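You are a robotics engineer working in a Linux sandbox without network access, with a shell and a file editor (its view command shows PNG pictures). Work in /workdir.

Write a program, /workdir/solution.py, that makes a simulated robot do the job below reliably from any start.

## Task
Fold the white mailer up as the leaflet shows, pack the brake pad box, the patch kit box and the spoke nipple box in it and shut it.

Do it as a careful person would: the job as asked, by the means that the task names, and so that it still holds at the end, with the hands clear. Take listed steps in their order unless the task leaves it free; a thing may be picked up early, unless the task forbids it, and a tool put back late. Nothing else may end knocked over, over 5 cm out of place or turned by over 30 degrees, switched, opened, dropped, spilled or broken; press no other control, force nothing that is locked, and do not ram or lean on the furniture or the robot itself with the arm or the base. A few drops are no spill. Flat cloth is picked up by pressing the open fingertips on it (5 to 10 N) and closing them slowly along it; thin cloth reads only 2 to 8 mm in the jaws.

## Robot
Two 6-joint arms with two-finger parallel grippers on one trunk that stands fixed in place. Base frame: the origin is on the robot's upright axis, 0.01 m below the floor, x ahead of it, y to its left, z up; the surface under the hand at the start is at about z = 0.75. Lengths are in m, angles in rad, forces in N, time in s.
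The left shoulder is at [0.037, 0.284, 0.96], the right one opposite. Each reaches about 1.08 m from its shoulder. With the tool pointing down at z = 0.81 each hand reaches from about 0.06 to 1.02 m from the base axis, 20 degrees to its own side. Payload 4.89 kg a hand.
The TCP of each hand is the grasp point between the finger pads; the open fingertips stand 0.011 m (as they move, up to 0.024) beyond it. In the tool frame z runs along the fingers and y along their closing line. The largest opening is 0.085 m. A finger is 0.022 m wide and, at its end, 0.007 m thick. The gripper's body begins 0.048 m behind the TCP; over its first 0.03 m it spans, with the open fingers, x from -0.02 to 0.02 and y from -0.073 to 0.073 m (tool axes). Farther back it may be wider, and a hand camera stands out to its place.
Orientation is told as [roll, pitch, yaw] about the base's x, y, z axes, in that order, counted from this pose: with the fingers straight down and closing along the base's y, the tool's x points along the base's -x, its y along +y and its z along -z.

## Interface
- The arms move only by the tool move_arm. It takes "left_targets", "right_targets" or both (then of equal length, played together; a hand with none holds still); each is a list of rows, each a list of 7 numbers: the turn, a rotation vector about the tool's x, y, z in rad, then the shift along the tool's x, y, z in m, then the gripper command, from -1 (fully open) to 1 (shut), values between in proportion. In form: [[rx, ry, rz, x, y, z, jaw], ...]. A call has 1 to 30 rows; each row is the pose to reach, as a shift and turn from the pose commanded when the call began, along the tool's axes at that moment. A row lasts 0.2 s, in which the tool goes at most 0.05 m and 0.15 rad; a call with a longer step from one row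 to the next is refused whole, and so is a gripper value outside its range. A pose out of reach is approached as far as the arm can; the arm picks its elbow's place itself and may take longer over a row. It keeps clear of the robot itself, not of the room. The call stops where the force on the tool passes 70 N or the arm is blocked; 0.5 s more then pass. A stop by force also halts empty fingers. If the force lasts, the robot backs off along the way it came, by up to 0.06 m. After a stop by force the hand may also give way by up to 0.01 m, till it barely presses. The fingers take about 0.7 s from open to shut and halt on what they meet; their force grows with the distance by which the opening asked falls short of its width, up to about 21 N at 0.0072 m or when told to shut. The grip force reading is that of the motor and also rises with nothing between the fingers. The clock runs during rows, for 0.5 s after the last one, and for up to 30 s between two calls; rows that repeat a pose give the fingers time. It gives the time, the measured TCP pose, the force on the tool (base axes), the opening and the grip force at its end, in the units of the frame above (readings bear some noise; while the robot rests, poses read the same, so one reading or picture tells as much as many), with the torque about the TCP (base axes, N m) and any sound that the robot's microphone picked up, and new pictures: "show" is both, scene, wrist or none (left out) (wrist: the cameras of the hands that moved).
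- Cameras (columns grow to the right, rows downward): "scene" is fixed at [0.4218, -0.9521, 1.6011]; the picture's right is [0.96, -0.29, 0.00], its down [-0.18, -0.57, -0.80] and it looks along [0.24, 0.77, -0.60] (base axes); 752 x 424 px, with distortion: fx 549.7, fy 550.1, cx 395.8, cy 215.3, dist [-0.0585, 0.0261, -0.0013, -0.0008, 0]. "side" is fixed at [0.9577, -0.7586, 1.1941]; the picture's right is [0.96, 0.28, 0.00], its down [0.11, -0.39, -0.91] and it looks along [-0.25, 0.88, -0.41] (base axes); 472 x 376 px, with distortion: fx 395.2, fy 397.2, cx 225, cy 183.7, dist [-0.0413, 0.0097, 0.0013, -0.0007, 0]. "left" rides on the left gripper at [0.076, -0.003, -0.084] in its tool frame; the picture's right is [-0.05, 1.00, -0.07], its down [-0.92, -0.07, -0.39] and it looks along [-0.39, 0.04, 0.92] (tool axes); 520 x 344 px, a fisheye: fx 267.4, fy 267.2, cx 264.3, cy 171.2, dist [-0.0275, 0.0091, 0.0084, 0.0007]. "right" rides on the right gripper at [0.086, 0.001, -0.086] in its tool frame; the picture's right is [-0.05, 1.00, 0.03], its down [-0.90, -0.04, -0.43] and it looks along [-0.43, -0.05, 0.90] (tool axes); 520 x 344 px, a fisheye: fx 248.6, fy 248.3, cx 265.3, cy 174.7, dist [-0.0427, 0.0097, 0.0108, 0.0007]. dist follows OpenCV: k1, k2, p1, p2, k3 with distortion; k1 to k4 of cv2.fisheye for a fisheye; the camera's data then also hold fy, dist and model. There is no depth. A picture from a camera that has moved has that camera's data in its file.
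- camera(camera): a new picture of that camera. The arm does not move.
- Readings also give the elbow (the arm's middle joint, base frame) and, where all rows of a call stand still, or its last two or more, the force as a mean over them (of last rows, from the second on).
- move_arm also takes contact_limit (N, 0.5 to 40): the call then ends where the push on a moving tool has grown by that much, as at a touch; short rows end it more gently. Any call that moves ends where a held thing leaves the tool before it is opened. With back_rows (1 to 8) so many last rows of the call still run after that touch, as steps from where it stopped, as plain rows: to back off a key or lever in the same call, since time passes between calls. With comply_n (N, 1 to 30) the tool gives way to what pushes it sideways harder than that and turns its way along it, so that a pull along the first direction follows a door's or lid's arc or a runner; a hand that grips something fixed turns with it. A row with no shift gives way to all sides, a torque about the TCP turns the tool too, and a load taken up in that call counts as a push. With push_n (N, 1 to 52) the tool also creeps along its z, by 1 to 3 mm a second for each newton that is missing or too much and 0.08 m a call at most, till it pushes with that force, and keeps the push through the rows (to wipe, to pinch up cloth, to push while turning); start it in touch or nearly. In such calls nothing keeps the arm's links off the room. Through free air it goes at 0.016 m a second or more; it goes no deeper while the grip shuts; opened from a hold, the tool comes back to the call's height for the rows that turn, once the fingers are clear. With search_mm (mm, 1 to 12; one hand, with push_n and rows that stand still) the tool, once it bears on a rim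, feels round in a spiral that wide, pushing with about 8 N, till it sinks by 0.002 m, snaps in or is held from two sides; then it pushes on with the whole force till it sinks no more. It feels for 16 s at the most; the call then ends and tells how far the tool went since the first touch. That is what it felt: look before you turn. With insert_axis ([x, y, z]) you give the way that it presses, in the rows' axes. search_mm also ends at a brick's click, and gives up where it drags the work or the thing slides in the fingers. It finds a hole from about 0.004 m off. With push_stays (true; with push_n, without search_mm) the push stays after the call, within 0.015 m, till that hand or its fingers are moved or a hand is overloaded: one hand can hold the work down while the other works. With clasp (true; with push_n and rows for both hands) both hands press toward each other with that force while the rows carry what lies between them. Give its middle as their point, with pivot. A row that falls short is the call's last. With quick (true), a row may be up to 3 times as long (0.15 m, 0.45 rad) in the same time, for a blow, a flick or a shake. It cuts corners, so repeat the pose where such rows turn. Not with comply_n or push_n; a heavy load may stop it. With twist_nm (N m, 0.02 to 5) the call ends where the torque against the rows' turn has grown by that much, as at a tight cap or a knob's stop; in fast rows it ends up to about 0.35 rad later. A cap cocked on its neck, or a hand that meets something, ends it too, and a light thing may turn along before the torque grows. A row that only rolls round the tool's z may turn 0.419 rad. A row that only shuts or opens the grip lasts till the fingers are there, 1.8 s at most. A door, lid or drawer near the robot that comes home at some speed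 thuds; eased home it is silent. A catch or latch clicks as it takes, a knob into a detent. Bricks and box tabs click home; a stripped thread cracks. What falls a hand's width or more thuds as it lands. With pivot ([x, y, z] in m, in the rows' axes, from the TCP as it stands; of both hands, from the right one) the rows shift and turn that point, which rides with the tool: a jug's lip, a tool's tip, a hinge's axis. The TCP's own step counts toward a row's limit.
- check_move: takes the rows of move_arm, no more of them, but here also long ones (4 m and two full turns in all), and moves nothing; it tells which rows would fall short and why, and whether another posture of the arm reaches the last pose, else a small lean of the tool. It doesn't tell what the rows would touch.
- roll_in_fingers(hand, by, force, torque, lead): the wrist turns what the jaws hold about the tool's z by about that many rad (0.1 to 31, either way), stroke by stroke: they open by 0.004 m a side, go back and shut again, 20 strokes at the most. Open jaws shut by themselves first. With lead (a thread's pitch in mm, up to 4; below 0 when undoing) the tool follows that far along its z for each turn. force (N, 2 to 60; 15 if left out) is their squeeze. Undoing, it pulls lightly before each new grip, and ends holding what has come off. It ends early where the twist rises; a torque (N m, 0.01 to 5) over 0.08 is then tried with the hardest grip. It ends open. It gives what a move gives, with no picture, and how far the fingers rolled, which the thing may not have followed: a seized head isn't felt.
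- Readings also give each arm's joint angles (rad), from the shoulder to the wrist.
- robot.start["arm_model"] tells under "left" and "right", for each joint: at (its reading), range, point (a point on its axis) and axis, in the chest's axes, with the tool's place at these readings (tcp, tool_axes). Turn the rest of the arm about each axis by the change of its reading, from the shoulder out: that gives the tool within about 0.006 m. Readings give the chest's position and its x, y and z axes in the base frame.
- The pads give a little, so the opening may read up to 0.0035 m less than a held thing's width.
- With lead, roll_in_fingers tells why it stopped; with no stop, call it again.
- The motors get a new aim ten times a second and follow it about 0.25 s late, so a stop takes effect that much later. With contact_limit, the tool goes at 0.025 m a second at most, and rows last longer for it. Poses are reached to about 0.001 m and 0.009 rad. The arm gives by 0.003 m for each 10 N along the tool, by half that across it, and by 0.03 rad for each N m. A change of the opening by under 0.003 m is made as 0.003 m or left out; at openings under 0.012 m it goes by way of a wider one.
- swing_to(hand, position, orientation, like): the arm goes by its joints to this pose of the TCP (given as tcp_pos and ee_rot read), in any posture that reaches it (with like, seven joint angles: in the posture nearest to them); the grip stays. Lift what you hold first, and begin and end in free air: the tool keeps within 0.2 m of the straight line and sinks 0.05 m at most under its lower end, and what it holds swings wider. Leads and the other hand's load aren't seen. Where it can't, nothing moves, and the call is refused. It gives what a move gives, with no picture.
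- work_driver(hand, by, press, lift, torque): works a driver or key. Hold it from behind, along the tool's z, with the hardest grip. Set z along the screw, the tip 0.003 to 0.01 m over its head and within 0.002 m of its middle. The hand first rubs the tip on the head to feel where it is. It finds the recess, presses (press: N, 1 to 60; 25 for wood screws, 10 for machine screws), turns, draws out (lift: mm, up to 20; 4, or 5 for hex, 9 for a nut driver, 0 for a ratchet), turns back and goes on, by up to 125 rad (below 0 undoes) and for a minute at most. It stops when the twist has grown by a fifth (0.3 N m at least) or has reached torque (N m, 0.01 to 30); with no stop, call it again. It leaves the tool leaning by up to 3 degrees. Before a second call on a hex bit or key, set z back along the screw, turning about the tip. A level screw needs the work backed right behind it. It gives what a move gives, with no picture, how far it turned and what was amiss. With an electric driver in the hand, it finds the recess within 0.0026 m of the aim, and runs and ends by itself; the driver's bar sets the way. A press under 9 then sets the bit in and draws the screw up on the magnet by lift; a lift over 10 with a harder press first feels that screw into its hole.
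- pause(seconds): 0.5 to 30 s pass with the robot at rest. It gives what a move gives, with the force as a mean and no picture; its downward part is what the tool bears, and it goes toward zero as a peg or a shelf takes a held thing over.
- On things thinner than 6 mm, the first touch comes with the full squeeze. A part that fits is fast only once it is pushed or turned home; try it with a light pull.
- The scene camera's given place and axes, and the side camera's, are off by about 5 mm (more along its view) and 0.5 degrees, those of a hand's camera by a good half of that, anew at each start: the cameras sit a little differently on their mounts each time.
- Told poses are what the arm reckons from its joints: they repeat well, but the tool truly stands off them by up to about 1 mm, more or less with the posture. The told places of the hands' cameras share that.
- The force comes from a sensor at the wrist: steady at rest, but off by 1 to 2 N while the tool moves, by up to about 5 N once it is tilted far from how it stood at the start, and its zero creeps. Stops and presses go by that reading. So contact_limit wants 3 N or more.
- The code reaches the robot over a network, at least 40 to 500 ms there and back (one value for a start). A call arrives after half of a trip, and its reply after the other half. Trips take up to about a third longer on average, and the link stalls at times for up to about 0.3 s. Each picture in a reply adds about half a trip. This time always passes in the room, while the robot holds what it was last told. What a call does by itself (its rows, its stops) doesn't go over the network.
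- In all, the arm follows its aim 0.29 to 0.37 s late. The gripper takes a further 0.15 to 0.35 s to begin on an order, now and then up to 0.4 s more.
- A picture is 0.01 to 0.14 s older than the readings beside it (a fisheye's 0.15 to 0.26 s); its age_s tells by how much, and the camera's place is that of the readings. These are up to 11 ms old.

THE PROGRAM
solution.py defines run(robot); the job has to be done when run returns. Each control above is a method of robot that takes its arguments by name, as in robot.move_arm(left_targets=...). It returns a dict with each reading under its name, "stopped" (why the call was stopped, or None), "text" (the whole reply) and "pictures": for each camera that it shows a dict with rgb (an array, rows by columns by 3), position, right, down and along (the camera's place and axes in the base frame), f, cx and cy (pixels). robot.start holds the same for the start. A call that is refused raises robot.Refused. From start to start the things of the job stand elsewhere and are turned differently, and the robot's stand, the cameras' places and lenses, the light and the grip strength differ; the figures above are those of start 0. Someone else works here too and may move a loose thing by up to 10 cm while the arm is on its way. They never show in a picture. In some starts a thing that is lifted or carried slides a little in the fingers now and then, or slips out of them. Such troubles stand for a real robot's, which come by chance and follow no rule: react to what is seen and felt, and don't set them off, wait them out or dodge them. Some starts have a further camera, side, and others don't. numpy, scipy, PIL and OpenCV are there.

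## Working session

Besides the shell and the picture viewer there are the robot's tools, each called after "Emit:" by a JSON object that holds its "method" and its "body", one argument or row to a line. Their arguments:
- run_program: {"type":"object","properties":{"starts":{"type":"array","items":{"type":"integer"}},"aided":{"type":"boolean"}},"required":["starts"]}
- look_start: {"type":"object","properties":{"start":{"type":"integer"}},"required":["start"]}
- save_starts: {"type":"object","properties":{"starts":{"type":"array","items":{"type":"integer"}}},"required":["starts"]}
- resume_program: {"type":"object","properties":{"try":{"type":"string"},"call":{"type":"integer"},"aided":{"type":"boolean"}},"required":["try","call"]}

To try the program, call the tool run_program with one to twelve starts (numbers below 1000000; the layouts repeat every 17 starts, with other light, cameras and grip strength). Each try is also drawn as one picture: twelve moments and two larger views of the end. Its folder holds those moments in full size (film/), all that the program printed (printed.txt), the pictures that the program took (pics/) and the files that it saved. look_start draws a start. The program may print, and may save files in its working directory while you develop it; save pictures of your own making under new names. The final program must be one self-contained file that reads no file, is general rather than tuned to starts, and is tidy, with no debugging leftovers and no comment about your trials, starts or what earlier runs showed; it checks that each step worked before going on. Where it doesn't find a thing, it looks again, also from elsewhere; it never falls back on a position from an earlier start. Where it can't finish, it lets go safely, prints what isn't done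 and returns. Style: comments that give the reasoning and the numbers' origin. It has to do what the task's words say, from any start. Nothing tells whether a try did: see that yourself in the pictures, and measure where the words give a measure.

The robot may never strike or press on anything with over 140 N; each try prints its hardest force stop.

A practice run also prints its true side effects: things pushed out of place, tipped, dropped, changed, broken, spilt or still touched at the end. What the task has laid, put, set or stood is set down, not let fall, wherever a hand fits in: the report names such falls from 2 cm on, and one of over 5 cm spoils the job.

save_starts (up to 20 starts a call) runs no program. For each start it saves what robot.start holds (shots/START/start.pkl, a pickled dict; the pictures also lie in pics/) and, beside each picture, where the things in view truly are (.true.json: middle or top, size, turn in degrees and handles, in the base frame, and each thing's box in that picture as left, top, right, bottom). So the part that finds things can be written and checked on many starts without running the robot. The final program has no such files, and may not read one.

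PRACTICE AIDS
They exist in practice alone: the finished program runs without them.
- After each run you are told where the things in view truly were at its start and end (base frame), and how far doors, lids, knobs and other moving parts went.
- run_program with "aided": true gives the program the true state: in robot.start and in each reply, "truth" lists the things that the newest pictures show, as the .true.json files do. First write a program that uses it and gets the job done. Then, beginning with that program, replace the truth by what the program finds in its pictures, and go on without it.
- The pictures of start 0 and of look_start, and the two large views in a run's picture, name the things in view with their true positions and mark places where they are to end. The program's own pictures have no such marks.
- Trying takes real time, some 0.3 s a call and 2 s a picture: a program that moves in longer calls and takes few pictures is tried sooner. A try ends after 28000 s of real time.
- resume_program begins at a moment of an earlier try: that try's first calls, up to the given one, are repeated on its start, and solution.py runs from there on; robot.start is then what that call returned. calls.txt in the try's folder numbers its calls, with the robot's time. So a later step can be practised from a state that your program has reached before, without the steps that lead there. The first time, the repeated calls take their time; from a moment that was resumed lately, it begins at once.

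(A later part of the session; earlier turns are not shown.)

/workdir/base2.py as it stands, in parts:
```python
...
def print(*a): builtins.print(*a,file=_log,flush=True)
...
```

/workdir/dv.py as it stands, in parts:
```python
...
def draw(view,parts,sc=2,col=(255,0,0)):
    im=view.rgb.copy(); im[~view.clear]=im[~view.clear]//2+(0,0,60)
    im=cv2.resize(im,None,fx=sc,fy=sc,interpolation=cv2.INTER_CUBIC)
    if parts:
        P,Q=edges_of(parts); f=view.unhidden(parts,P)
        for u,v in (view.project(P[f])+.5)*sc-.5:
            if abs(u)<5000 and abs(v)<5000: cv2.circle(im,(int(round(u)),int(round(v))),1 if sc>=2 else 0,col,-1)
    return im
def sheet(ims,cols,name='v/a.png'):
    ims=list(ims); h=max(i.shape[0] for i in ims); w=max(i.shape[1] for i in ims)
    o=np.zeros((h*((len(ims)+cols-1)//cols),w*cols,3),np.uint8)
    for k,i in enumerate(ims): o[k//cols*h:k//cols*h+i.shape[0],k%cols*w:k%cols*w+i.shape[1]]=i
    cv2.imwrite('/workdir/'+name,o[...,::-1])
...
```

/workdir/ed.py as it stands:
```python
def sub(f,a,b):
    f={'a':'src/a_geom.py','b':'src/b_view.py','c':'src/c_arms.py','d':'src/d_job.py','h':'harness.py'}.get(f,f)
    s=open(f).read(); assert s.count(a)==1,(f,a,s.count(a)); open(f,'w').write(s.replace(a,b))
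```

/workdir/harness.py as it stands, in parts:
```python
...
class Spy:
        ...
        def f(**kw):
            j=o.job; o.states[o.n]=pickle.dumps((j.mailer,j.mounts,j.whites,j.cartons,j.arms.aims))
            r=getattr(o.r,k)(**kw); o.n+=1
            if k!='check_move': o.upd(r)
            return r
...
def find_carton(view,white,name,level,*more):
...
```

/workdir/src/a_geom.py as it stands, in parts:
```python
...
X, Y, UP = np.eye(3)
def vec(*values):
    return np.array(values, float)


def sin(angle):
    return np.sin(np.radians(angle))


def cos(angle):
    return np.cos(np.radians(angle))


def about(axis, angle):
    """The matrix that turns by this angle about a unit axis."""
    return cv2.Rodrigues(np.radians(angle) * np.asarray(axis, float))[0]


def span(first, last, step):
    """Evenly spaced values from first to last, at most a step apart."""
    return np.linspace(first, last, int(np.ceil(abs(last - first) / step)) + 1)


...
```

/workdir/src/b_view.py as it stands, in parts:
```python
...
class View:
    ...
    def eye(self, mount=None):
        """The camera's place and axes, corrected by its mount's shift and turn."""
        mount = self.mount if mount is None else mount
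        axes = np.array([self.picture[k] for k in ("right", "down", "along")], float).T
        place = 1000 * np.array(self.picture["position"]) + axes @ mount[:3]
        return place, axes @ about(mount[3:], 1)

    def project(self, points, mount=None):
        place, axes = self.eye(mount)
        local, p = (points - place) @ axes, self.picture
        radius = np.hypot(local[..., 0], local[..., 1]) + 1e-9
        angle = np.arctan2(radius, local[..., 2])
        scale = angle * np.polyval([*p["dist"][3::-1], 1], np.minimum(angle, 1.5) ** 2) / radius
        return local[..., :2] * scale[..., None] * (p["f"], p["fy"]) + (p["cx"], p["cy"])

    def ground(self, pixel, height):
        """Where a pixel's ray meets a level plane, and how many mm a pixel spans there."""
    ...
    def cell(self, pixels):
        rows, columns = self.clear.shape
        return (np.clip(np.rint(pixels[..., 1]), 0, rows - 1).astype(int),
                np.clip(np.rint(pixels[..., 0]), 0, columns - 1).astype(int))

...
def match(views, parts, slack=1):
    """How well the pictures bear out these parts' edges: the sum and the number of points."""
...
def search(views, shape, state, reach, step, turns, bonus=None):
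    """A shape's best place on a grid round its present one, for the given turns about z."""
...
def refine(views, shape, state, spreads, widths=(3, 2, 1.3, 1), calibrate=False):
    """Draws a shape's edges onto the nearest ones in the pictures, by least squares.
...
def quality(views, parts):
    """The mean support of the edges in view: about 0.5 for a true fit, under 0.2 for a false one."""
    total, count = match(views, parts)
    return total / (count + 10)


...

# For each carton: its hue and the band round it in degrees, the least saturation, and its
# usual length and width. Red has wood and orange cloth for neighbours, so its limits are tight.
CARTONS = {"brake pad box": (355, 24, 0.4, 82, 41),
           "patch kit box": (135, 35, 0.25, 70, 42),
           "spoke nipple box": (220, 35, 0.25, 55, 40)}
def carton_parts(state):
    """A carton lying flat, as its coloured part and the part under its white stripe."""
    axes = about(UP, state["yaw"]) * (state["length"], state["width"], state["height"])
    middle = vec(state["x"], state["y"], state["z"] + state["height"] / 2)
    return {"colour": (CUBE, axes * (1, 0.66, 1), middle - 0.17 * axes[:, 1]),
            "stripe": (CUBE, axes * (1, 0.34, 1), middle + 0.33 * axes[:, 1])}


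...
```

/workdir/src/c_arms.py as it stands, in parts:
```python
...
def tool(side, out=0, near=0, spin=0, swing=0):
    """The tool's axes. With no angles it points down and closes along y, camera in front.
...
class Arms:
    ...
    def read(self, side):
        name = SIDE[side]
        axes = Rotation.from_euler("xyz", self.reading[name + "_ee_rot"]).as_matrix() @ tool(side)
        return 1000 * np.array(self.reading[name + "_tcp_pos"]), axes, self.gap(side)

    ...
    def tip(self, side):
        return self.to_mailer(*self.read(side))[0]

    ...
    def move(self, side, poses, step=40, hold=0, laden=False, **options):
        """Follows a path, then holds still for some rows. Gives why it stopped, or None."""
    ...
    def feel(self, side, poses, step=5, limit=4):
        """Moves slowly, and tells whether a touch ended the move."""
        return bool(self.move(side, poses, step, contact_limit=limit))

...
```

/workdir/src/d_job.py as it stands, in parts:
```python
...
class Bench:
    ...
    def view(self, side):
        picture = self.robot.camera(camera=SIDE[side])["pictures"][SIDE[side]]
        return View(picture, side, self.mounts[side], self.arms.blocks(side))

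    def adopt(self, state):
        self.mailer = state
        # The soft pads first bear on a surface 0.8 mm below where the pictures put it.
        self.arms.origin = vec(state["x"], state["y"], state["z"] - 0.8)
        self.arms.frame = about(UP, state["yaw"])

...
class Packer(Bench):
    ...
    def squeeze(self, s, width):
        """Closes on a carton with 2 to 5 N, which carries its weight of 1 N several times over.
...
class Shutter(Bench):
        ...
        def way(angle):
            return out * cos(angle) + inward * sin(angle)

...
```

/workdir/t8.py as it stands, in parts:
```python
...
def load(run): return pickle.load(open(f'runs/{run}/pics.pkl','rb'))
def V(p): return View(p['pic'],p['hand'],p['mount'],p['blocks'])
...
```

```bash
cd /workdir && cat > e1.py <<'EOF'
from ed import sub
sub('d','''        arms.move(s, [(vec(-3, s * 87, 59), tool(s), 0)], step=2, hold=3)   # about 17 N
''','''        for z in (59, 55, 51):          # about 20, 30 and 40 N
            arms.move(s, [(vec(-3, s * 87, z), tool(s), 0)], step=2, hold=3)
            if arms.heard.count("click") >= 2:
                break
''')
EOF
python3 e1.py; cat t8.py t9.py t10.py; ./lg 036_start10 236 300 | head -50
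```

```text
from dv import *
def load(run): return pickle.load(open(f'runs/{run}/pics.pkl','rb'))
def V(p): return View(p['pic'],p['hand'],p['mount'],p['blocks'])
if __name__=='__main__':
    ims=[]
    for run,n in (('031_start1',27),('031_start1',63),('031_start2',30),('031_start3',36)):
        p=[p for p in load(run) if p['n']==n][0]; v=V(p)
        z=p['mailer']['z']+(85 if n==36 else 0)
        f=find_carton(v,p['white'],'brake pad box',lambda _:z); print(f,p['white'])
        ims.append(draw(v,f and carton_parts(f),1.3,(0,255,0)))
    sheet(ims,2)
from t8 import *
K=('x','y','yaw','length','width'); E=[]; miss=[]
for run in sorted(sum([glob.glob('runs/'+a+'*') for a in sys.argv[1:]],[])):
    run=run[5:]; known={}
    for p in load(run):
        if not p['tag'].split(':')[0] in('survey','pick','stow','inspect'): continue
        v=V(p); m=p['mailer']
        def level(q):
            if q is None: return m['z']
            l=about(UP,-m['yaw'])@vec(q[0]-m['x'],q[1]-m['y'],0); return m['z']+3*(abs(l[0])<56 and abs(l[1])<90)
        for name in CARTONS:
            if name not in p['seen']: continue
            t=p['truth'][name]; c=np.array(t['centre'])*1000
            if np.linalg.norm((c-v.eye()[0])[:2])>(260 if 'survey' in p['tag'] else 125): continue
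            t0=time.time(); f=find_carton(v,p['white'],name,level,known.get(name)); dt=time.time()-t0
            if f is None: print(run,p['n'],p['tag'],name,'MISS'); miss.append(draw(v,None,1)); continue
            known[name]=f
            e=vec(*[f[k] for k in K])-vec(c[0],c[1],t['yaw'],t['size'][0]*1000,t['size'][1]*1000); e[2]=(e[2]+90)%180-90; E.append(e)
            if np.abs(e).max()>2.5: print(run,p['n'],p['tag'],name,e,round(quality([v],carton_parts(f)),2)); miss.append(draw(v,carton_parts(f),1,(0,255,0)))
print(len(E),np.mean(E,0),np.std(E,0),dt)
if miss: sheet(miss[:12],3)
from t8 import *
ims=[]
for a in sys.argv[1:]:
    run,n=a.split(':'); p=[p for p in load(run) if p['n']==int(n)][0]; v=V(p)
    ims.append(draw(v,p.get('fit') and mailer_parts(p['fit']),1.3 if len(sys.argv)<6 else 1,(0,255,0)))
sheet(ims,2 if len(ims)<5 else 3)
[237] pick:1115 r[-97.6 -321. 32.4] F[-0. -1.1 0.3] g58.1/0 
 SPOT 238 patch [-97.5 -321.1 89.5 75.2 44.9] ERR[0.4 -0.1 0.7 -0.8 -0.1]
[240] pick:1118 r[-97.3 -321. 4.1] F[-0.2 -0.5 0. ] g58.1/0 
[241] squeeze:1100 r[-98. -321.1 4.3] F[0.3 -0.8 -0.3] g45.9/0 
[242] squeeze:1100 r[-98. -321.1 4.2] F[0.4 -0.7 -0.5] g45.6/1 
[243] squeeze:1100 r[-98. -321.1 4.2] F[0.7 -0.8 0.4] g42.9/6 
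[244] place:1138 r[1.9 0.1 90.8] F[0.2 -1.5 -0.5] g42.9/6 patch=[1 0 95]-0/0 
[245] place:1142 r[3.4 -51.2 95. ] F[0.4 0.4 0.5] g42.9/5 patch=[2 -49 99]-0/20 
[246] place:1143 r[3.1 -51.6 14.3] F[0.4 0.6 1.7] g42.9/5 patch=[2 -50 19]-0/20 TOUCH
[247] release:1151 r[3. -51. 15.4] F[0.7 0.2 3.3] g51.6/0 brake=[0 52 12]1/0 patch=[2 -54 12]-0/0 
[248] release:1153 r[2.3 -51.1 98.6] F[0.5 0.1 0.1] g51.6/0 
[249] inspect:1071 r[0.6 0.1 149.6] F[-0. -0.8 -0.1] g85.3/0 
 LOOK 250 inspect:1073 0s q0.37 d[0.4 -0.3 -0. ] ERR[-0.2 -0.4 0.3] lT:86/90 rT:89/93
 SPOT 250 patch NONE true [2. -53.7 -0.1]
[253] survey:735 l[25.7 289.5 259.5] F[-0.4 -0.4 0.8] g85.3/0 
 SPOT 254 patch NONE true [2. -53.7 -0.1]
[257] survey:735 r[14.3 -290. 260.3] F[-0.4 -0.2 -0.3] g85.3/0 
 SPOT 258 patch NONE true [2. -53.7 -0.1]
[261] survey:735 l[-19.5 40.5 259.8] F[-0.6 0. 0.4] g85.3/0 
 SPOT 262 patch NONE true [2. -53.7 -0.1]
[265] survey:735 r[-20.8 -39.4 259.4] F[-0.2 -0.9 0. ] g85.3/0 
 SPOT 266 patch NONE true [2. -53.7 -0.1]
[269] survey:735 l[156.2 286.8 261. ] F[-1. -0.4 0.2] g85.3/0 
 SPOT 270 patch NONE true [2. -53.7 -0.1]
[273] survey:735 r[144.5 -293.3 259.2] F[-0.3 -0.1 -0.4] g85.3/0 
 SPOT 274 patch NONE true [2. -53.7 -0.1]
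[277] survey:735 l[-84.8 291.7 260.2] F[-0.5 -0.2 0. ] g85.3/0 
 SPOT 278 patch NONE true [2. -53.7 -0.1]
[281] survey:735 r[-95.7 -288. 260.3] F[0.3 -0.2 -0.1] g85.3/0 
 SPOT 282 patch NONE true [2. -53.7 -0.1]
[285] survey:735 l[28.8 420. 259.7] F[-0.6 -0.5 0.3] g85.3/0 
 SPOT 286 patch NONE true [2. -53.7 -0.1]
[289] survey:735 r[13.3 -420.5 258.9] F[0. 0.1 -0.2] g85.3/0 
 SPOT 290 patch NONE true [2. -53.7 -0.1]
```

```bash
cd /workdir && sed -n 1,30p dv.py | cut -c1-220; cat > t16.py <<'EOF'
from t8 import *
ims=[]
for run in sorted(glob.glob('runs/036_*')):
    run=run[5:]
    ps=[p for p in load(run) if p['tag'].startswith('inspect')]
    if ps:
        p=ps[-1]; print(run,[q['n'] for q in ps])
        v=V(p); m=p['mailer']; c=v.project(vec(m['x'],m['y'],m['z']+10)).astype(int)
        im=v.rgb[max(0,c[1]-80):c[1]+80,c[0]-130:c[0]+130]
        ims.append(cv2.resize(im,None,fx=2,fy=2,interpolation=cv2.INTER_CUBIC))
import PIL.Image as I
while len(ims)%3: ims.append(ims[0]*0)
I.fromarray(np.vstack([np.hstack(ims[i:i+3]) for i in range(0,len(ims),3)])).save('v/a.png')
EOF
python3 t16.py
```

```text
import sys,glob,json,pickle,time
for f in ('a_geom','b_view'): exec(compile(open(f'/workdir/src/{f}.py').read(),f,'exec'))
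np.set_printoptions(precision=1,suppress=True,linewidth=200)
R0=np.diag([-1.,1,-1])
def tiplen(gap): return 24.0-56.9+np.sqrt(57.15**2-(gap/2-5.0)**2)
def blocks(st,own):
    out=[]
    for s,h in SIDE.items():
        g=st[h+'_finger_gap']*1000; R=Rotation.from_euler('xyz',st[h+'_ee_rot']).as_matrix()@R0
        tip=np.array(st[h+'_tcp_pos'])*1000+R[:,2]*tiplen(g)
        B=[]
        for f in(1,-1):
            B+=[((-12,12),(f*g/2,f*(g/2+9)),(0,40)),((-15,15),(f*g/2,f*(g/2+22)),(36,50)),((-20,20),(f*(g/4),f*(g/2+38)),(46,66)),((-21,21),(0,f*74),(62,100))]
        if s!=own: B+=[((-58,105),(-45,45),(100,150)),((-60,60),(-60,60),(150,330))]
        for xs,ys,zs in B: out.append(tip+np.array(list(product(*[np.linspace(*a,3) for a in(xs,ys,zs)])))*(1,1,-1)@R.T)
    return out
def draw(view,parts,sc=2,col=(255,0,0)):
    im=view.rgb.copy(); im[~view.clear]=im[~view.clear]//2+(0,0,60)
    im=cv2.resize(im,None,fx=sc,fy=sc,interpolation=cv2.INTER_CUBIC)
    if parts:
        P,Q=edges_of(parts); f=view.unhidden(parts,P)
        for u,v in (view.project(P[f])+.5)*sc-.5:
            if abs(u)<5000 and abs(v)<5000: cv2.circle(im,(int(round(u)),int(round(v))),1 if sc>=2 else 0,col,-1)
    return im
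def sheet(ims,cols,name='v/a.png'):
    ims=list(ims); h=max(i.shape[0] for i in ims); w=max(i.shape[1] for i in ims)
    o=np.zeros((h*((len(ims)+cols-1)//cols),w*cols,3),np.uint8)
    for k,i in enumerate(ims): o[k//cols*h:k//cols*h+i.shape[0],k%cols*w:k%cols*w+i.shape[1]]=i
    cv2.imwrite('/workdir/'+name,o[...,::-1])
FLAT={**{k:0. for k in PANELS},'x':550.,'y':0.,'z':741.,'yaw':0.}
036_start0 [232, 253, 274]
036_start10 [230, 250]
036_start12 [223, 247, 284]
036_start13 [248, 268, 335]
036_start4 [226, 265, 285]
036_start7 [276, 297, 317]
```

View /workdir/v/a.png

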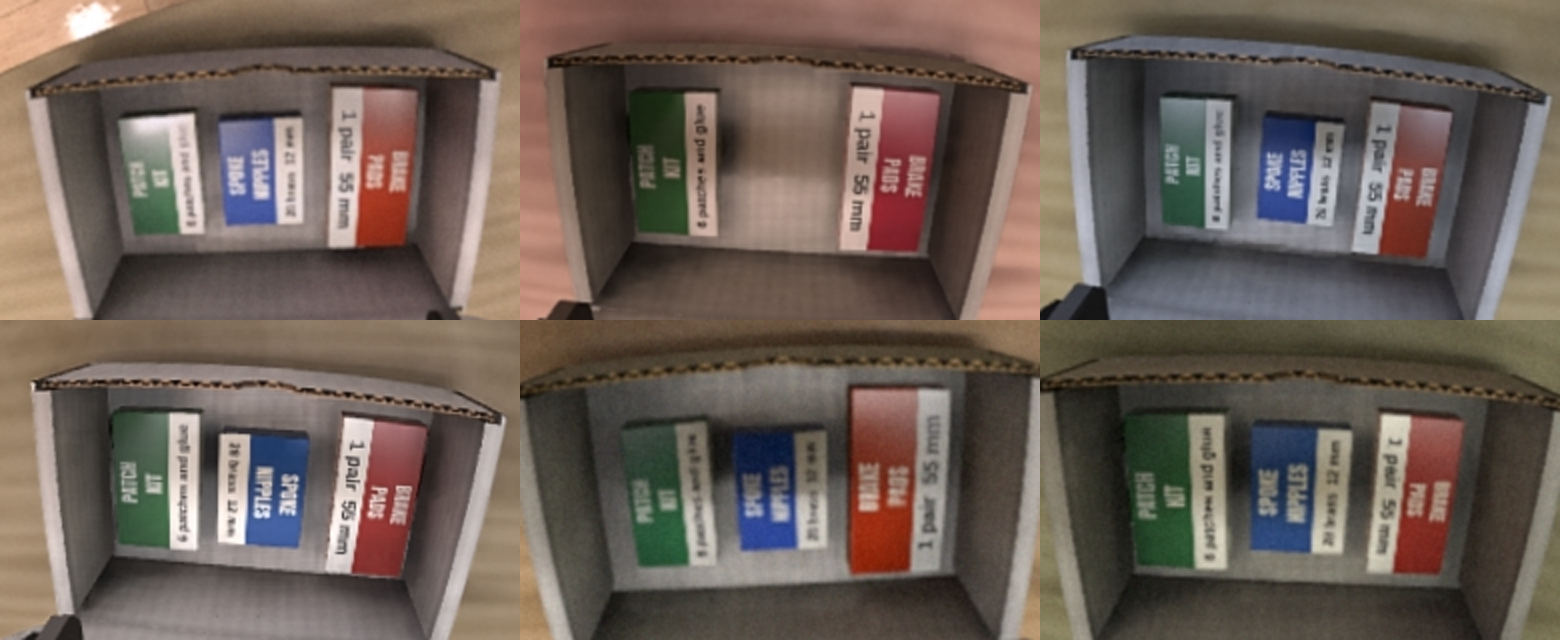

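```bash
cd /workdir && cat > e1.py <<'EOF'
from ed import sub
sub('b','''def find_carton(view, white, name, level, known=None):
    """A carton's state, or None.

    white: the card's colour; level(point): the height it lies at; known: its last state.
    """''','''def find_carton(view, white, name, level, known, size):
    """A carton's state, or None.

    white: the card's colour; level(point): the height it lies at; known: its last state, if any.
    size: its length and width once they are measured, for shadows in the tray would add to them.
    """''')
sub('b','''seed = dict(known or dict(length=length, width=width),''','''seed = dict(size or known or dict(length=length, width=width),''')
sub('b','''    fits, spreads = [(0.4, None)], dict(x=5, y=5, yaw=5, length=5, width=2.5, height=1)
''','''    fits, spreads = [(0.4, None)], dict(x=5, y=5, yaw=5, height=1)
    if not size:
        spreads.update(length=5, width=2.5)
''')
sub('b','''        for end in (1, -1):
            fit = max((stretched''','''        for end in () if size else (1, -1):
            fit = max((stretched''')
sub('d','''        self.cartons = dict.fromkeys(CARTONS)
''','''        self.cartons, self.sizes = dict.fromkeys(CARTONS), dict.fromkeys(CARTONS)
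''')
sub('d','''            self.cartons[name] = find_carton(view, self.whites[s], name, self.level, self.cartons[name])
''','''            self.cartons[name] = find_carton(view, self.whites[s], name, self.level,
                                             self.cartons[name], self.sizes[name])
''')
sub('d','''        arms.feel(s, [pose])
        return arms.tip(s)[2] < 9 and self.squeeze(s, self.cartons[name]["width"])
''','''        arms.feel(s, [pose])
        size = {key: self.cartons[name][key] for key in ("length", "width")}
        held = arms.tip(s)[2] < 10 and self.squeeze(s, size["width"])
        self.sizes[name] = size if held else None
        return held
''')
sub('d',"pose = vec(x, y, 4.5), tool","pose = vec(x, y, 5.5), tool")
sub('h',"j.whites,j.cartons,j.arms.aims))","j.whites,j.cartons,j.arms.aims,j.sizes))")
sub('h',"m,j.mounts,j.whites,j.cartons,j.arms.aims=pickle.loads(RESUME); j.adopt(m)","m,j.mounts,j.whites,j.cartons,j.arms.aims,*z=pickle.loads(RESUME); j.adopt(m); j.sizes=(z or [j.sizes])[0]")
EOF
python3 e1.py; cat > t9.py <<'EOF'
from t8 import *
K=('x','y','yaw','length','width'); E=[]; miss=[]
for run in sorted(sum([glob.glob('runs/'+a+'*') for a in sys.argv[1:]],[])):
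    run=run[5:]; known={}; size={}
    for p in load(run):
        tag=p['tag'].split(':')[0]
        if not tag in('survey','pick','stow','inspect','fetch'): continue
        v=V(p); m=p['mailer']
        def level(q):
            if q is None: return m['z']
            l=about(UP,-m['yaw'])@vec(q[0]-m['x'],q[1]-m['y'],0); return m['z']+3*(abs(l[0])<56 and abs(l[1])<90)
        for name in CARTONS:
            if name not in p['seen']: continue
            t=p['truth'][name]; c=np.array(t['centre'])*1000; ins=level(c)>m['z']
            if np.linalg.norm((c-v.eye()[0])[:2])>(260 if tag=='survey' and not ins else 160 if ins else 125): continue
            t0=time.time(); f=find_carton(v,p['white'],name,level,known.get(name),size.get(name) if ins else None); dt=time.time()-t0
            if f is None: print(run,p['n'],p['tag'],name,'MISS'); miss.append(draw(v,None,1)); continue
            known[name]=f
            if tag=='pick': size[name]={k:f[k] for k in K[3:]}
            e=vec(*[f[k] for k in K])-vec(c[0],c[1],t['yaw'],t['size'][0]*1000,t['size'][1]*1000); e[2]=(e[2]+90)%180-90; E.append(e)
            q=quality([v],carton_parts(f))
            if np.abs(e).max()>2.5 or q<.35: print(run,p['n'],p['tag'],name,e,round(q,2)); miss.append(draw(v,carton_parts(f),1,(0,255,0)))
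print(len(E),np.mean(E,0),np.std(E,0),dt)
if miss: sheet(miss[:12],3)
EOF
time python3 t9.py 036
```

```text
036_start0 232 inspect:1072 brake pad box [ 0.3  0.4  0.2  0.3 -0.4] 0.34
036_start0 253 inspect:1072 brake pad box [ 0.3  0.1  0.1  0.3 -0.4] 0.33
036_start0 253 inspect:1072 patch kit box [-0.8  0.4 -0.5 -0.9 -0.7] 0.33
036_start0 274 inspect:1072 brake pad box [ 0.4  0.3 -0.1  0.3 -0.4] 0.35
036_start0 274 inspect:1072 patch kit box [-1.2  0.  -0.5 -0.9 -0.7] 0.34
036_start10 230 inspect:1072 brake pad box [-0.2  0.  -0.2 -0.8 -0.8] 0.31
036_start10 250 inspect:1072 patch kit box [ 0.3 -0.9  0.  -0.8 -0.1] 0.32
036_start10 262 survey:736 brake pad box [ 0.1  0.6 -0.4 -0.8 -0.8] 0.34
036_start10 262 survey:736 patch kit box MISS
036_start10 266 survey:736 patch kit box [ 0.3 -0.5  0.3 -0.8 -0.1] 0.32
036_start12 228 pick:1116 patch kit box MISS
036_start12 247 inspect:1072 patch kit box MISS
036_start12 259 survey:736 patch kit box MISS
036_start12 263 survey:736 patch kit box MISS
036_start12 284 inspect:1072 patch kit box MISS
036_start13 248 inspect:1072 brake pad box [ 0.1  0.1  0.  -0.3 -0. ] 0.34
036_start13 268 inspect:1072 patch kit box [-0.3  0.4 -0.6 -0.2 -0.8] 0.34
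036_start13 280 survey:736 brake pad box [ 0.4  0.3 -0.1 -0.3 -0. ] 0.35
036_start13 280 survey:736 patch kit box [-0.2  0.4 -0.6 -0.2 -0.8] 0.31
036_start13 284 survey:736 brake pad box [ 0.1  0.6  0.2 -0.3 -0. ] 0.34
036_start13 284 survey:736 patch kit box [-0.1  0.7 -0.6 -0.2 -0.8] 0.34
036_start13 335 inspect:1072 patch kit box [-0.3  0.1 -0.4 -0.2 -0.8] 0.34
036_start4 265 inspect:1072 patch kit box [-0.1 -1.6  0.2 -0.4 -0.6] 0.35
036_start4 285 inspect:1072 patch kit box [ 0.  -1.5 -0.4 -0.4 -0.6] 0.34
036_start4 285 inspect:1072 spoke nipple box [-0.2 -0.9 -0.1 -0.6 -0. ] 0.32
036_start6 247 fetch:1191 brake pad box [ 0.6 -1.   0.1 -1.6 -7.6] 0.44
036_start6 251 pick:1116 brake pad box [ 0.5 -1.   0.2 -1.7 -7.8] 0.44
036_start6 254 pick:1116 brake pad box [ 0.5 -0.4  0.2 -1.4 -7.7] 0.48
036_start6 265 fetch:1191 brake pad box MISS
036_start6 269 survey:736 brake pad box MISS
036_start6 282 pick:1116 brake pad box MISS
036_start6 285 fetch:1191 brake pad box MISS
036_start6 289 survey:736 brake pad box MISS
036_start6 302 pick:1116 brake pad box MISS
036_start6 305 fetch:1191 brake pad box MISS
036_start6 309 survey:736 brake pad box MISS
036_start6 322 pick:1116 brake pad box MISS
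036_start6 325 fetch:1191 brake pad box MISS
036_start6 329 survey:736 brake pad box MISS
036_start6 342 pick:1116 brake pad box MISS
036_start6 345 fetch:1191 brake pad box MISS
036_start6 349 survey:736 brake pad box MISS
036_start6 362 pick:1116 brake pad box MISS
036_start6 365 fetch:1191 brake pad box MISS
036_start6 369 survey:736 brake pad box MISS
036_start6 382 pick:1116 brake pad box MISS
036_start6 385 fetch:1191 brake pad box MISS
036_start6 389 survey:736 brake pad box MISS
036_start6 402 pick:1116 brake pad box MISS
036_start6 405 fetch:1191 brake pad box MISS
036_start7 127 survey:736 patch kit box MISS
036_start7 297 inspect:1072 brake pad box [-1.   0.6 -0.3 -0.5 -0.1] 0.34
036_start7 297 inspect:1072 patch kit box [-1.  -1.1 -0.7  0.1 -0.3] 0.3
036_start7 317 inspect:1072 brake pad box [-0.6  0.8 -0.  -0.5 -0.1] 0.33
036_start7 317 inspect:1072 patch kit box [-0.4 -1.1 -0.5  0.1 -0.3] 0.31
125 [-0.1 -0.  -0.1 -0.6 -0.7] [0.6 0.7 0.4 0.5 1.2] 0.5631194114685059
real	2m13.970s
user	2m13.017s
sys	0m0.746s
```

```bash
cd /workdir && grep -h "SPOT.*patch\|crack" runs/036_start12/log.txt | cut -c1-160 | head -20; cat > t17.py <<'EOF'
from t8 import *
import dv
q0=dv.quality
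def q(v,parts):
    g=q0(v,parts); print('   grade',round(g,2),parts['colour'][2]); FITS.append(parts); return g
dv.quality=q
ims=[]
for a in sys.argv[1:]:
    run,n,k=a.split(':'); name=list(CARTONS)[int(k)]; p=[p for p in load(run) if p['n']==int(n)][0]; v=V(p); m=p['mailer']; FITS=[]
    def level(q):
        if q is None: return m['z']
        l=about(UP,-m['yaw'])@vec(q[0]-m['x'],q[1]-m['y'],0); return m['z']+3*(abs(l[0])<56 and abs(l[1])<90)
    t=p['truth'][name]; c=np.array(t['centre'])*1000; print(a,c,t['size'])
    f=find_carton(v,p['white'],name,level,None,dict(length=t['size'][0]*1000-.5,width=t['size'][1]*1000-.5) if level(c)>m['z'] else None); print(f and 'found')
    ims.append(draw(v,FITS and FITS[0],1,(255,0,0)))
sheet(ims,3)
EOF
python3 t17.py 036_start12:228:1 036_start12:247:1 036_start12:259:1 036_start12:284:1 036_start10:262:1 036_start7:127:1
```

```text
  SPOT 79 patch [-126.  -217.2   53.8   65.1   39.2] ERR[ 0.5  3.   0.7 -2.9 -1.8]
  SPOT 228 patch [  12.1 -295.    88.3   67.    40.1] ERR[ 0.7  0.2 -0.  -1.  -0.9]
  SPOT 231 patch [  11.8 -294.9   88.1   67.1   40.2] ERR[ 0.5  0.3 -0.3 -0.9 -0.8]
[236|534] squeeze:1100 r[  11.9 -294.7    4.7] F[ 0.3 -0.9  0.8] g39.5/0  crack 
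  SPOT 247 patch NONE true [  3.  -49.2   0.3]
  SPOT 251 patch NONE true [  3.  -49.2   0.3]
  SPOT 255 patch NONE true [  3.  -49.2   0.3]
  SPOT 259 patch NONE true [  3.  -49.2   0.3]
  SPOT 263 patch [  7.8 -49.4   0.3  75.9  35.8] ERR[ 4.8 -0.3  0.   7.9 -5.2] VISIONOFF
036_start12:228:1 [ 621. -303.  757.] [0.068, 0.041, 0.016]
None
036_start12:247:1 [614. -57. 760.] [0.068, 0.041, 0.016]
   grade 0.24 [614.3 -65.6 759.9]
None
036_start12:259:1 [614. -57. 760.] [0.068, 0.041, 0.016]
   grade 0.24 [613.6 -65.5 760.3]
None
036_start12:284:1 [615. -60. 760.] [0.068, 0.041, 0.016]
   grade 0.23 [615.  -68.3 760. ]
None
036_start10:262:1 [530.  12. 752.] [0.076, 0.045, 0.016]
   grade 0.26 [530.2   3.  751.9]
   grade 0.26 [530.2   3.  751.9]
None
036_start7:127:1 [ 381. -386.  751.] [0.075, 0.045, 0.017]
None
```

View /workdir/v/a.png

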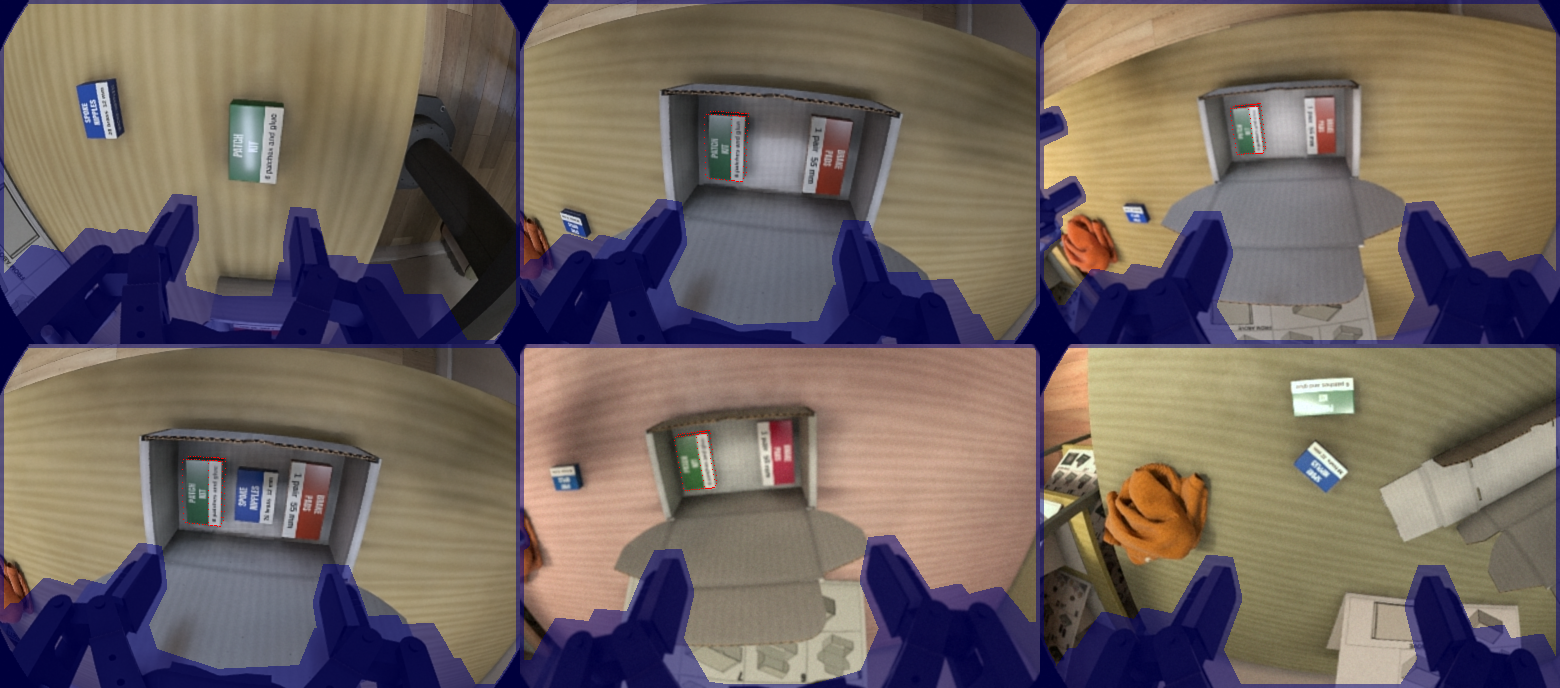

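```bash
cd /workdir && cat > t18.py <<'EOF'
from t8 import *
for run in sorted(glob.glob('runs/036_*')+glob.glob('runs/031_*')):
    run=run[5:]; S={n:[] for n in CARTONS}; T=[]
    for p in load(run):
        tag=p['tag'].split(':')[0]
        if not tag in('survey','pick','inspect'): continue
        v=V(p); hsv=cv2.cvtColor((cv2.GaussianBlur(v.rgb,(0,0),1)/p['white']).astype(np.float32),cv2.COLOR_RGB2HSV)
        T.append(np.median(hsv[v.clear],0))
        for name in CARTONS:
            if name not in p['seen']: continue
            t=p['truth'][name]; c=np.array(t['centre'])*1000
            if np.linalg.norm((c-v.eye()[0])[:2])>130: continue
            best=None
            for e in (0,180):
                _,ax,o=carton_parts(dict(x=c[0],y=c[1],z=c[2]-8,yaw=t['yaw']+e,length=t['size'][0]*1000,width=t['size'][1]*1000,height=16))['colour']
                h=hsv[v.cell(v.project(np.array(list(product(span(-.4,.4,.05),span(-.35,.35,.1),[.5])))@ax.T+o))]
                r=(np.median(h[:,1]),np.median((h[:,0]-CARTONS[name][0]+180)%360-180)); best=max(best or r,r)
            S[name].append(best)
    print(run,'table',np.round(np.median(T,0)[:2]*(1,100)),*[f"{n[:5]} s{100*np.min(a,0)[0]:.0f}-{100*np.max(a,0)[0]:.0f} h{np.min(a,0)[1]:.0f}..{np.max(a,0)[1]:.0f}" for n,a in S.items() if a])
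EOF
python3 t18.py
```

```text
031_start1 table [28. 26.] brake s26-77 h-5..-1 patch s18-18 h-11..-11 spoke s42-42 h-4..-4
031_start2 table [28. 25.] brake s49-65 h-4..2 patch s13-30 h-5..20 spoke s27-50 h-0..3
031_start3 table [19. 21.] brake s33-73 h-11..-4 patch s27-50 h-14..-6 spoke s25-49 h-3..-0
036_start0 table [37. 27.] brake s34-91 h12..16 patch s14-44 h4..7 spoke s28-44 h6..6
036_start10 table [12. 21.] brake s45-80 h-8..-5 patch s13-41 h-21..15 spoke s41-41 h-4..-3
036_start12 table [42. 36.] brake s31-63 h10..15 patch s12-27 h5..22 spoke s31-47 h4..5
036_start13 table [39. 27.] brake s27-67 h4..20 patch s16-37 h-1..17 spoke s32-56 h-3..-1
036_start4 table [33. 36.] brake s54-85 h8..17 patch s14-65 h4..23 spoke s18-62 h5..8
036_start6 table [34. 32.] brake s39-86 h18..19 patch s16-17 h-18..-10
036_start7 table [53. 23.] brake s15-74 h-4..15 patch s15-49 h-1..32 spoke s52-66 h-2..-1
036_start9 table [53. 35.]
```

```bash
cd /workdir && cat > e1.py <<'EOF'
from ed import sub
s=open('src/b_view.py').read()
a=s.index("def find_carton(")
new='''def find_carton(view, white, name, level, known, size):
    """A carton's state, or None.

    white: the card's colour; level(point): the height it lies at; known: its last state, if any.
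    size: its length and width once they are measured, for shadows in the tray would add to them.
    """
    hue, band, saturation, length, width = CARTONS[name]
    smooth = cv2.GaussianBlur(view.rgb, (0, 0), 1)
    hsv = cv2.cvtColor((smooth / white).astype(np.float32), cv2.COLOR_RGB2HSV)
    in_band = (np.abs((hsv[..., 0] - hue + 180) % 360 - 180) < band) & (smooth.max(2) > 20) & view.clear
    tint = in_band * np.minimum(hsv[..., 1] / saturation, 1)
    top = np.array(list(product(span(-0.4, 0.4, 0.2), (-0.3, 0, 0.3), [0.5])))
    spreads = dict(x=5, y=5, yaw=5, height=1, **{} if size else dict(length=5, width=2.5))

    def painted(parts, shifts):
        """How much more of the colour lies where it belongs than on the stripe, 0 to 1."""
        colour, stripe = (tint[view.cell(view.project(top @ axes.T + origin + shifts[:, None]))]
                          for _, axes, origin in parts.values())
        return colour.mean(1) - stripe.mean(1)

    def seeds(least):
        """Rough fits to the largest patches that have this much of the colour."""
        patches = cv2.morphologyEx(np.uint8(tint >= least), cv2.MORPH_CLOSE, np.ones((5, 5), np.uint8))
        _, _, stats, centres = cv2.connectedComponentsWithStats(patches)
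        for patch in 1 + np.argsort(-stats[1:, cv2.CC_STAT_AREA])[:4]:
            point, scale = view.ground(centres[patch], level(None) + 16)
            if scale < 3 and 150 < stats[patch, cv2.CC_STAT_AREA] * scale ** 2 < 6000:
                seed = dict(size or known or dict(length=length, width=width),
                            x=point[0], y=point[1], z=level(point), yaw=0, height=16)
                yield search([view], carton_parts, seed, 36, 3, np.arange(0, 360, 6),
                             lambda parts, shifts: 40 * painted(parts, shifts))

    def stretched(fit, end, by):
        return {**fit, "length": fit["length"] + by, "x": fit["x"] + end * by / 2 * cos(fit["yaw"]),
                "y": fit["y"] + end * by / 2 * sin(fit["yaw"])}

    def judged(seed):
        """A score, 0.5 to 0.8 for a true carton, and the refined fit."""
        fit = refine([view], carton_parts, {**seed, "height": 16}, spreads)
        # An end's upper and lower edges are easily taken for each other, so try along the way.
        for end in () if size else (1, -1):
            fit = max((stretched({**fit, "height": 16}, end, by) for by in span(-10, 10, 1)),
                      key=lambda trial: match([view], carton_parts(trial))[0])
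        fit = refine([view], carton_parts, fit, spreads, widths=(1.3, 1))
        parts = carton_parts(fit)
        grade = quality([view], parts)
        if grade < (0.2 if size else 0.27) or np.abs(vec(fit["length"], fit["width"]) / (length, width) - 1).max() > 0.15:
            return 0, None
        return grade + 0.3 * painted(parts, np.zeros((1, 3)))[0], fit

    # Glare washes the colour out, so the last known place is tried whatever its colour,
    # and paler patches are tried if the bright ones yield nothing.
    fits = [judged(search([view], carton_parts, known, 6, 2, span(-4, 4, 2)))] if known else [(0, None)]
    for least in (1, 0.5):
        fits += map(judged, seeds(least))
        score, fit = max(fits, key=lambda pair: pair[0])
        if score > 0.42:
            return fit
    return None


'''
open('src/b_view.py','w').write(s[:a]+new)
sub('b','''# For each carton: its hue and the band round it in degrees, the least saturation, and its
# usual length and width. Red has wood and orange cloth for neighbours, so its limits are tight.
CARTONS = {"brake pad box": (355, 24, 0.4, 82, 41),
           "patch kit box": (135, 35, 0.25, 70, 42),''','''# For each carton: its hue and the band round it in degrees, its saturation out of the glare, and
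# its usual length and width. Red has wood and orange cloth for neighbours, so its limits are tight.
CARTONS = {"brake pad box": (357, 24, 0.4, 82, 41),
           "patch kit box": (140, 40, 0.25, 70, 42),''')
EOF
python3 e1.py; sed -i "s/if np.abs(e).max()>2.5 or q<.35:/if np.abs(e).max()>2.5 or q<.28:/; s/for p in load(run):/for p in load(run)[:(999 if run!='036_start6' else 30)]:/" t9.py; time python3 t9.py 036 031
```

```text
031_start1 63 pick:1056 brake pad box [-0.1 -0.1  0.4 -2.6 -1.4] 0.5
036_start10 83 survey:736 spoke nipple box MISS
036_start10 262 survey:736 patch kit box [ 0.  -1.4  0.  -0.8 -0.1] 0.27
036_start10 282 survey:736 spoke nipple box [12.4 -0.6  0.  -0.9 -1.4] 0.28
036_start12 247 inspect:1072 patch kit box [ 0.1 -1.6  0.  -0.9 -0.8] 0.25
036_start12 259 survey:736 patch kit box [-0.4 -1.5 -0.1 -0.9 -0.8] 0.26
036_start12 284 inspect:1072 patch kit box [-0.3 -1.3  0.3 -0.9 -0.8] 0.23
036_start4 83 survey:736 spoke nipple box MISS
170 [-0.2 -0.   0.1 -0.6 -0.6] [1.1 0.7 0.4 0.6 0.5] 0.5530500411987305
real	3m4.669s
user	3m3.500s
sys	0m0.748s
```

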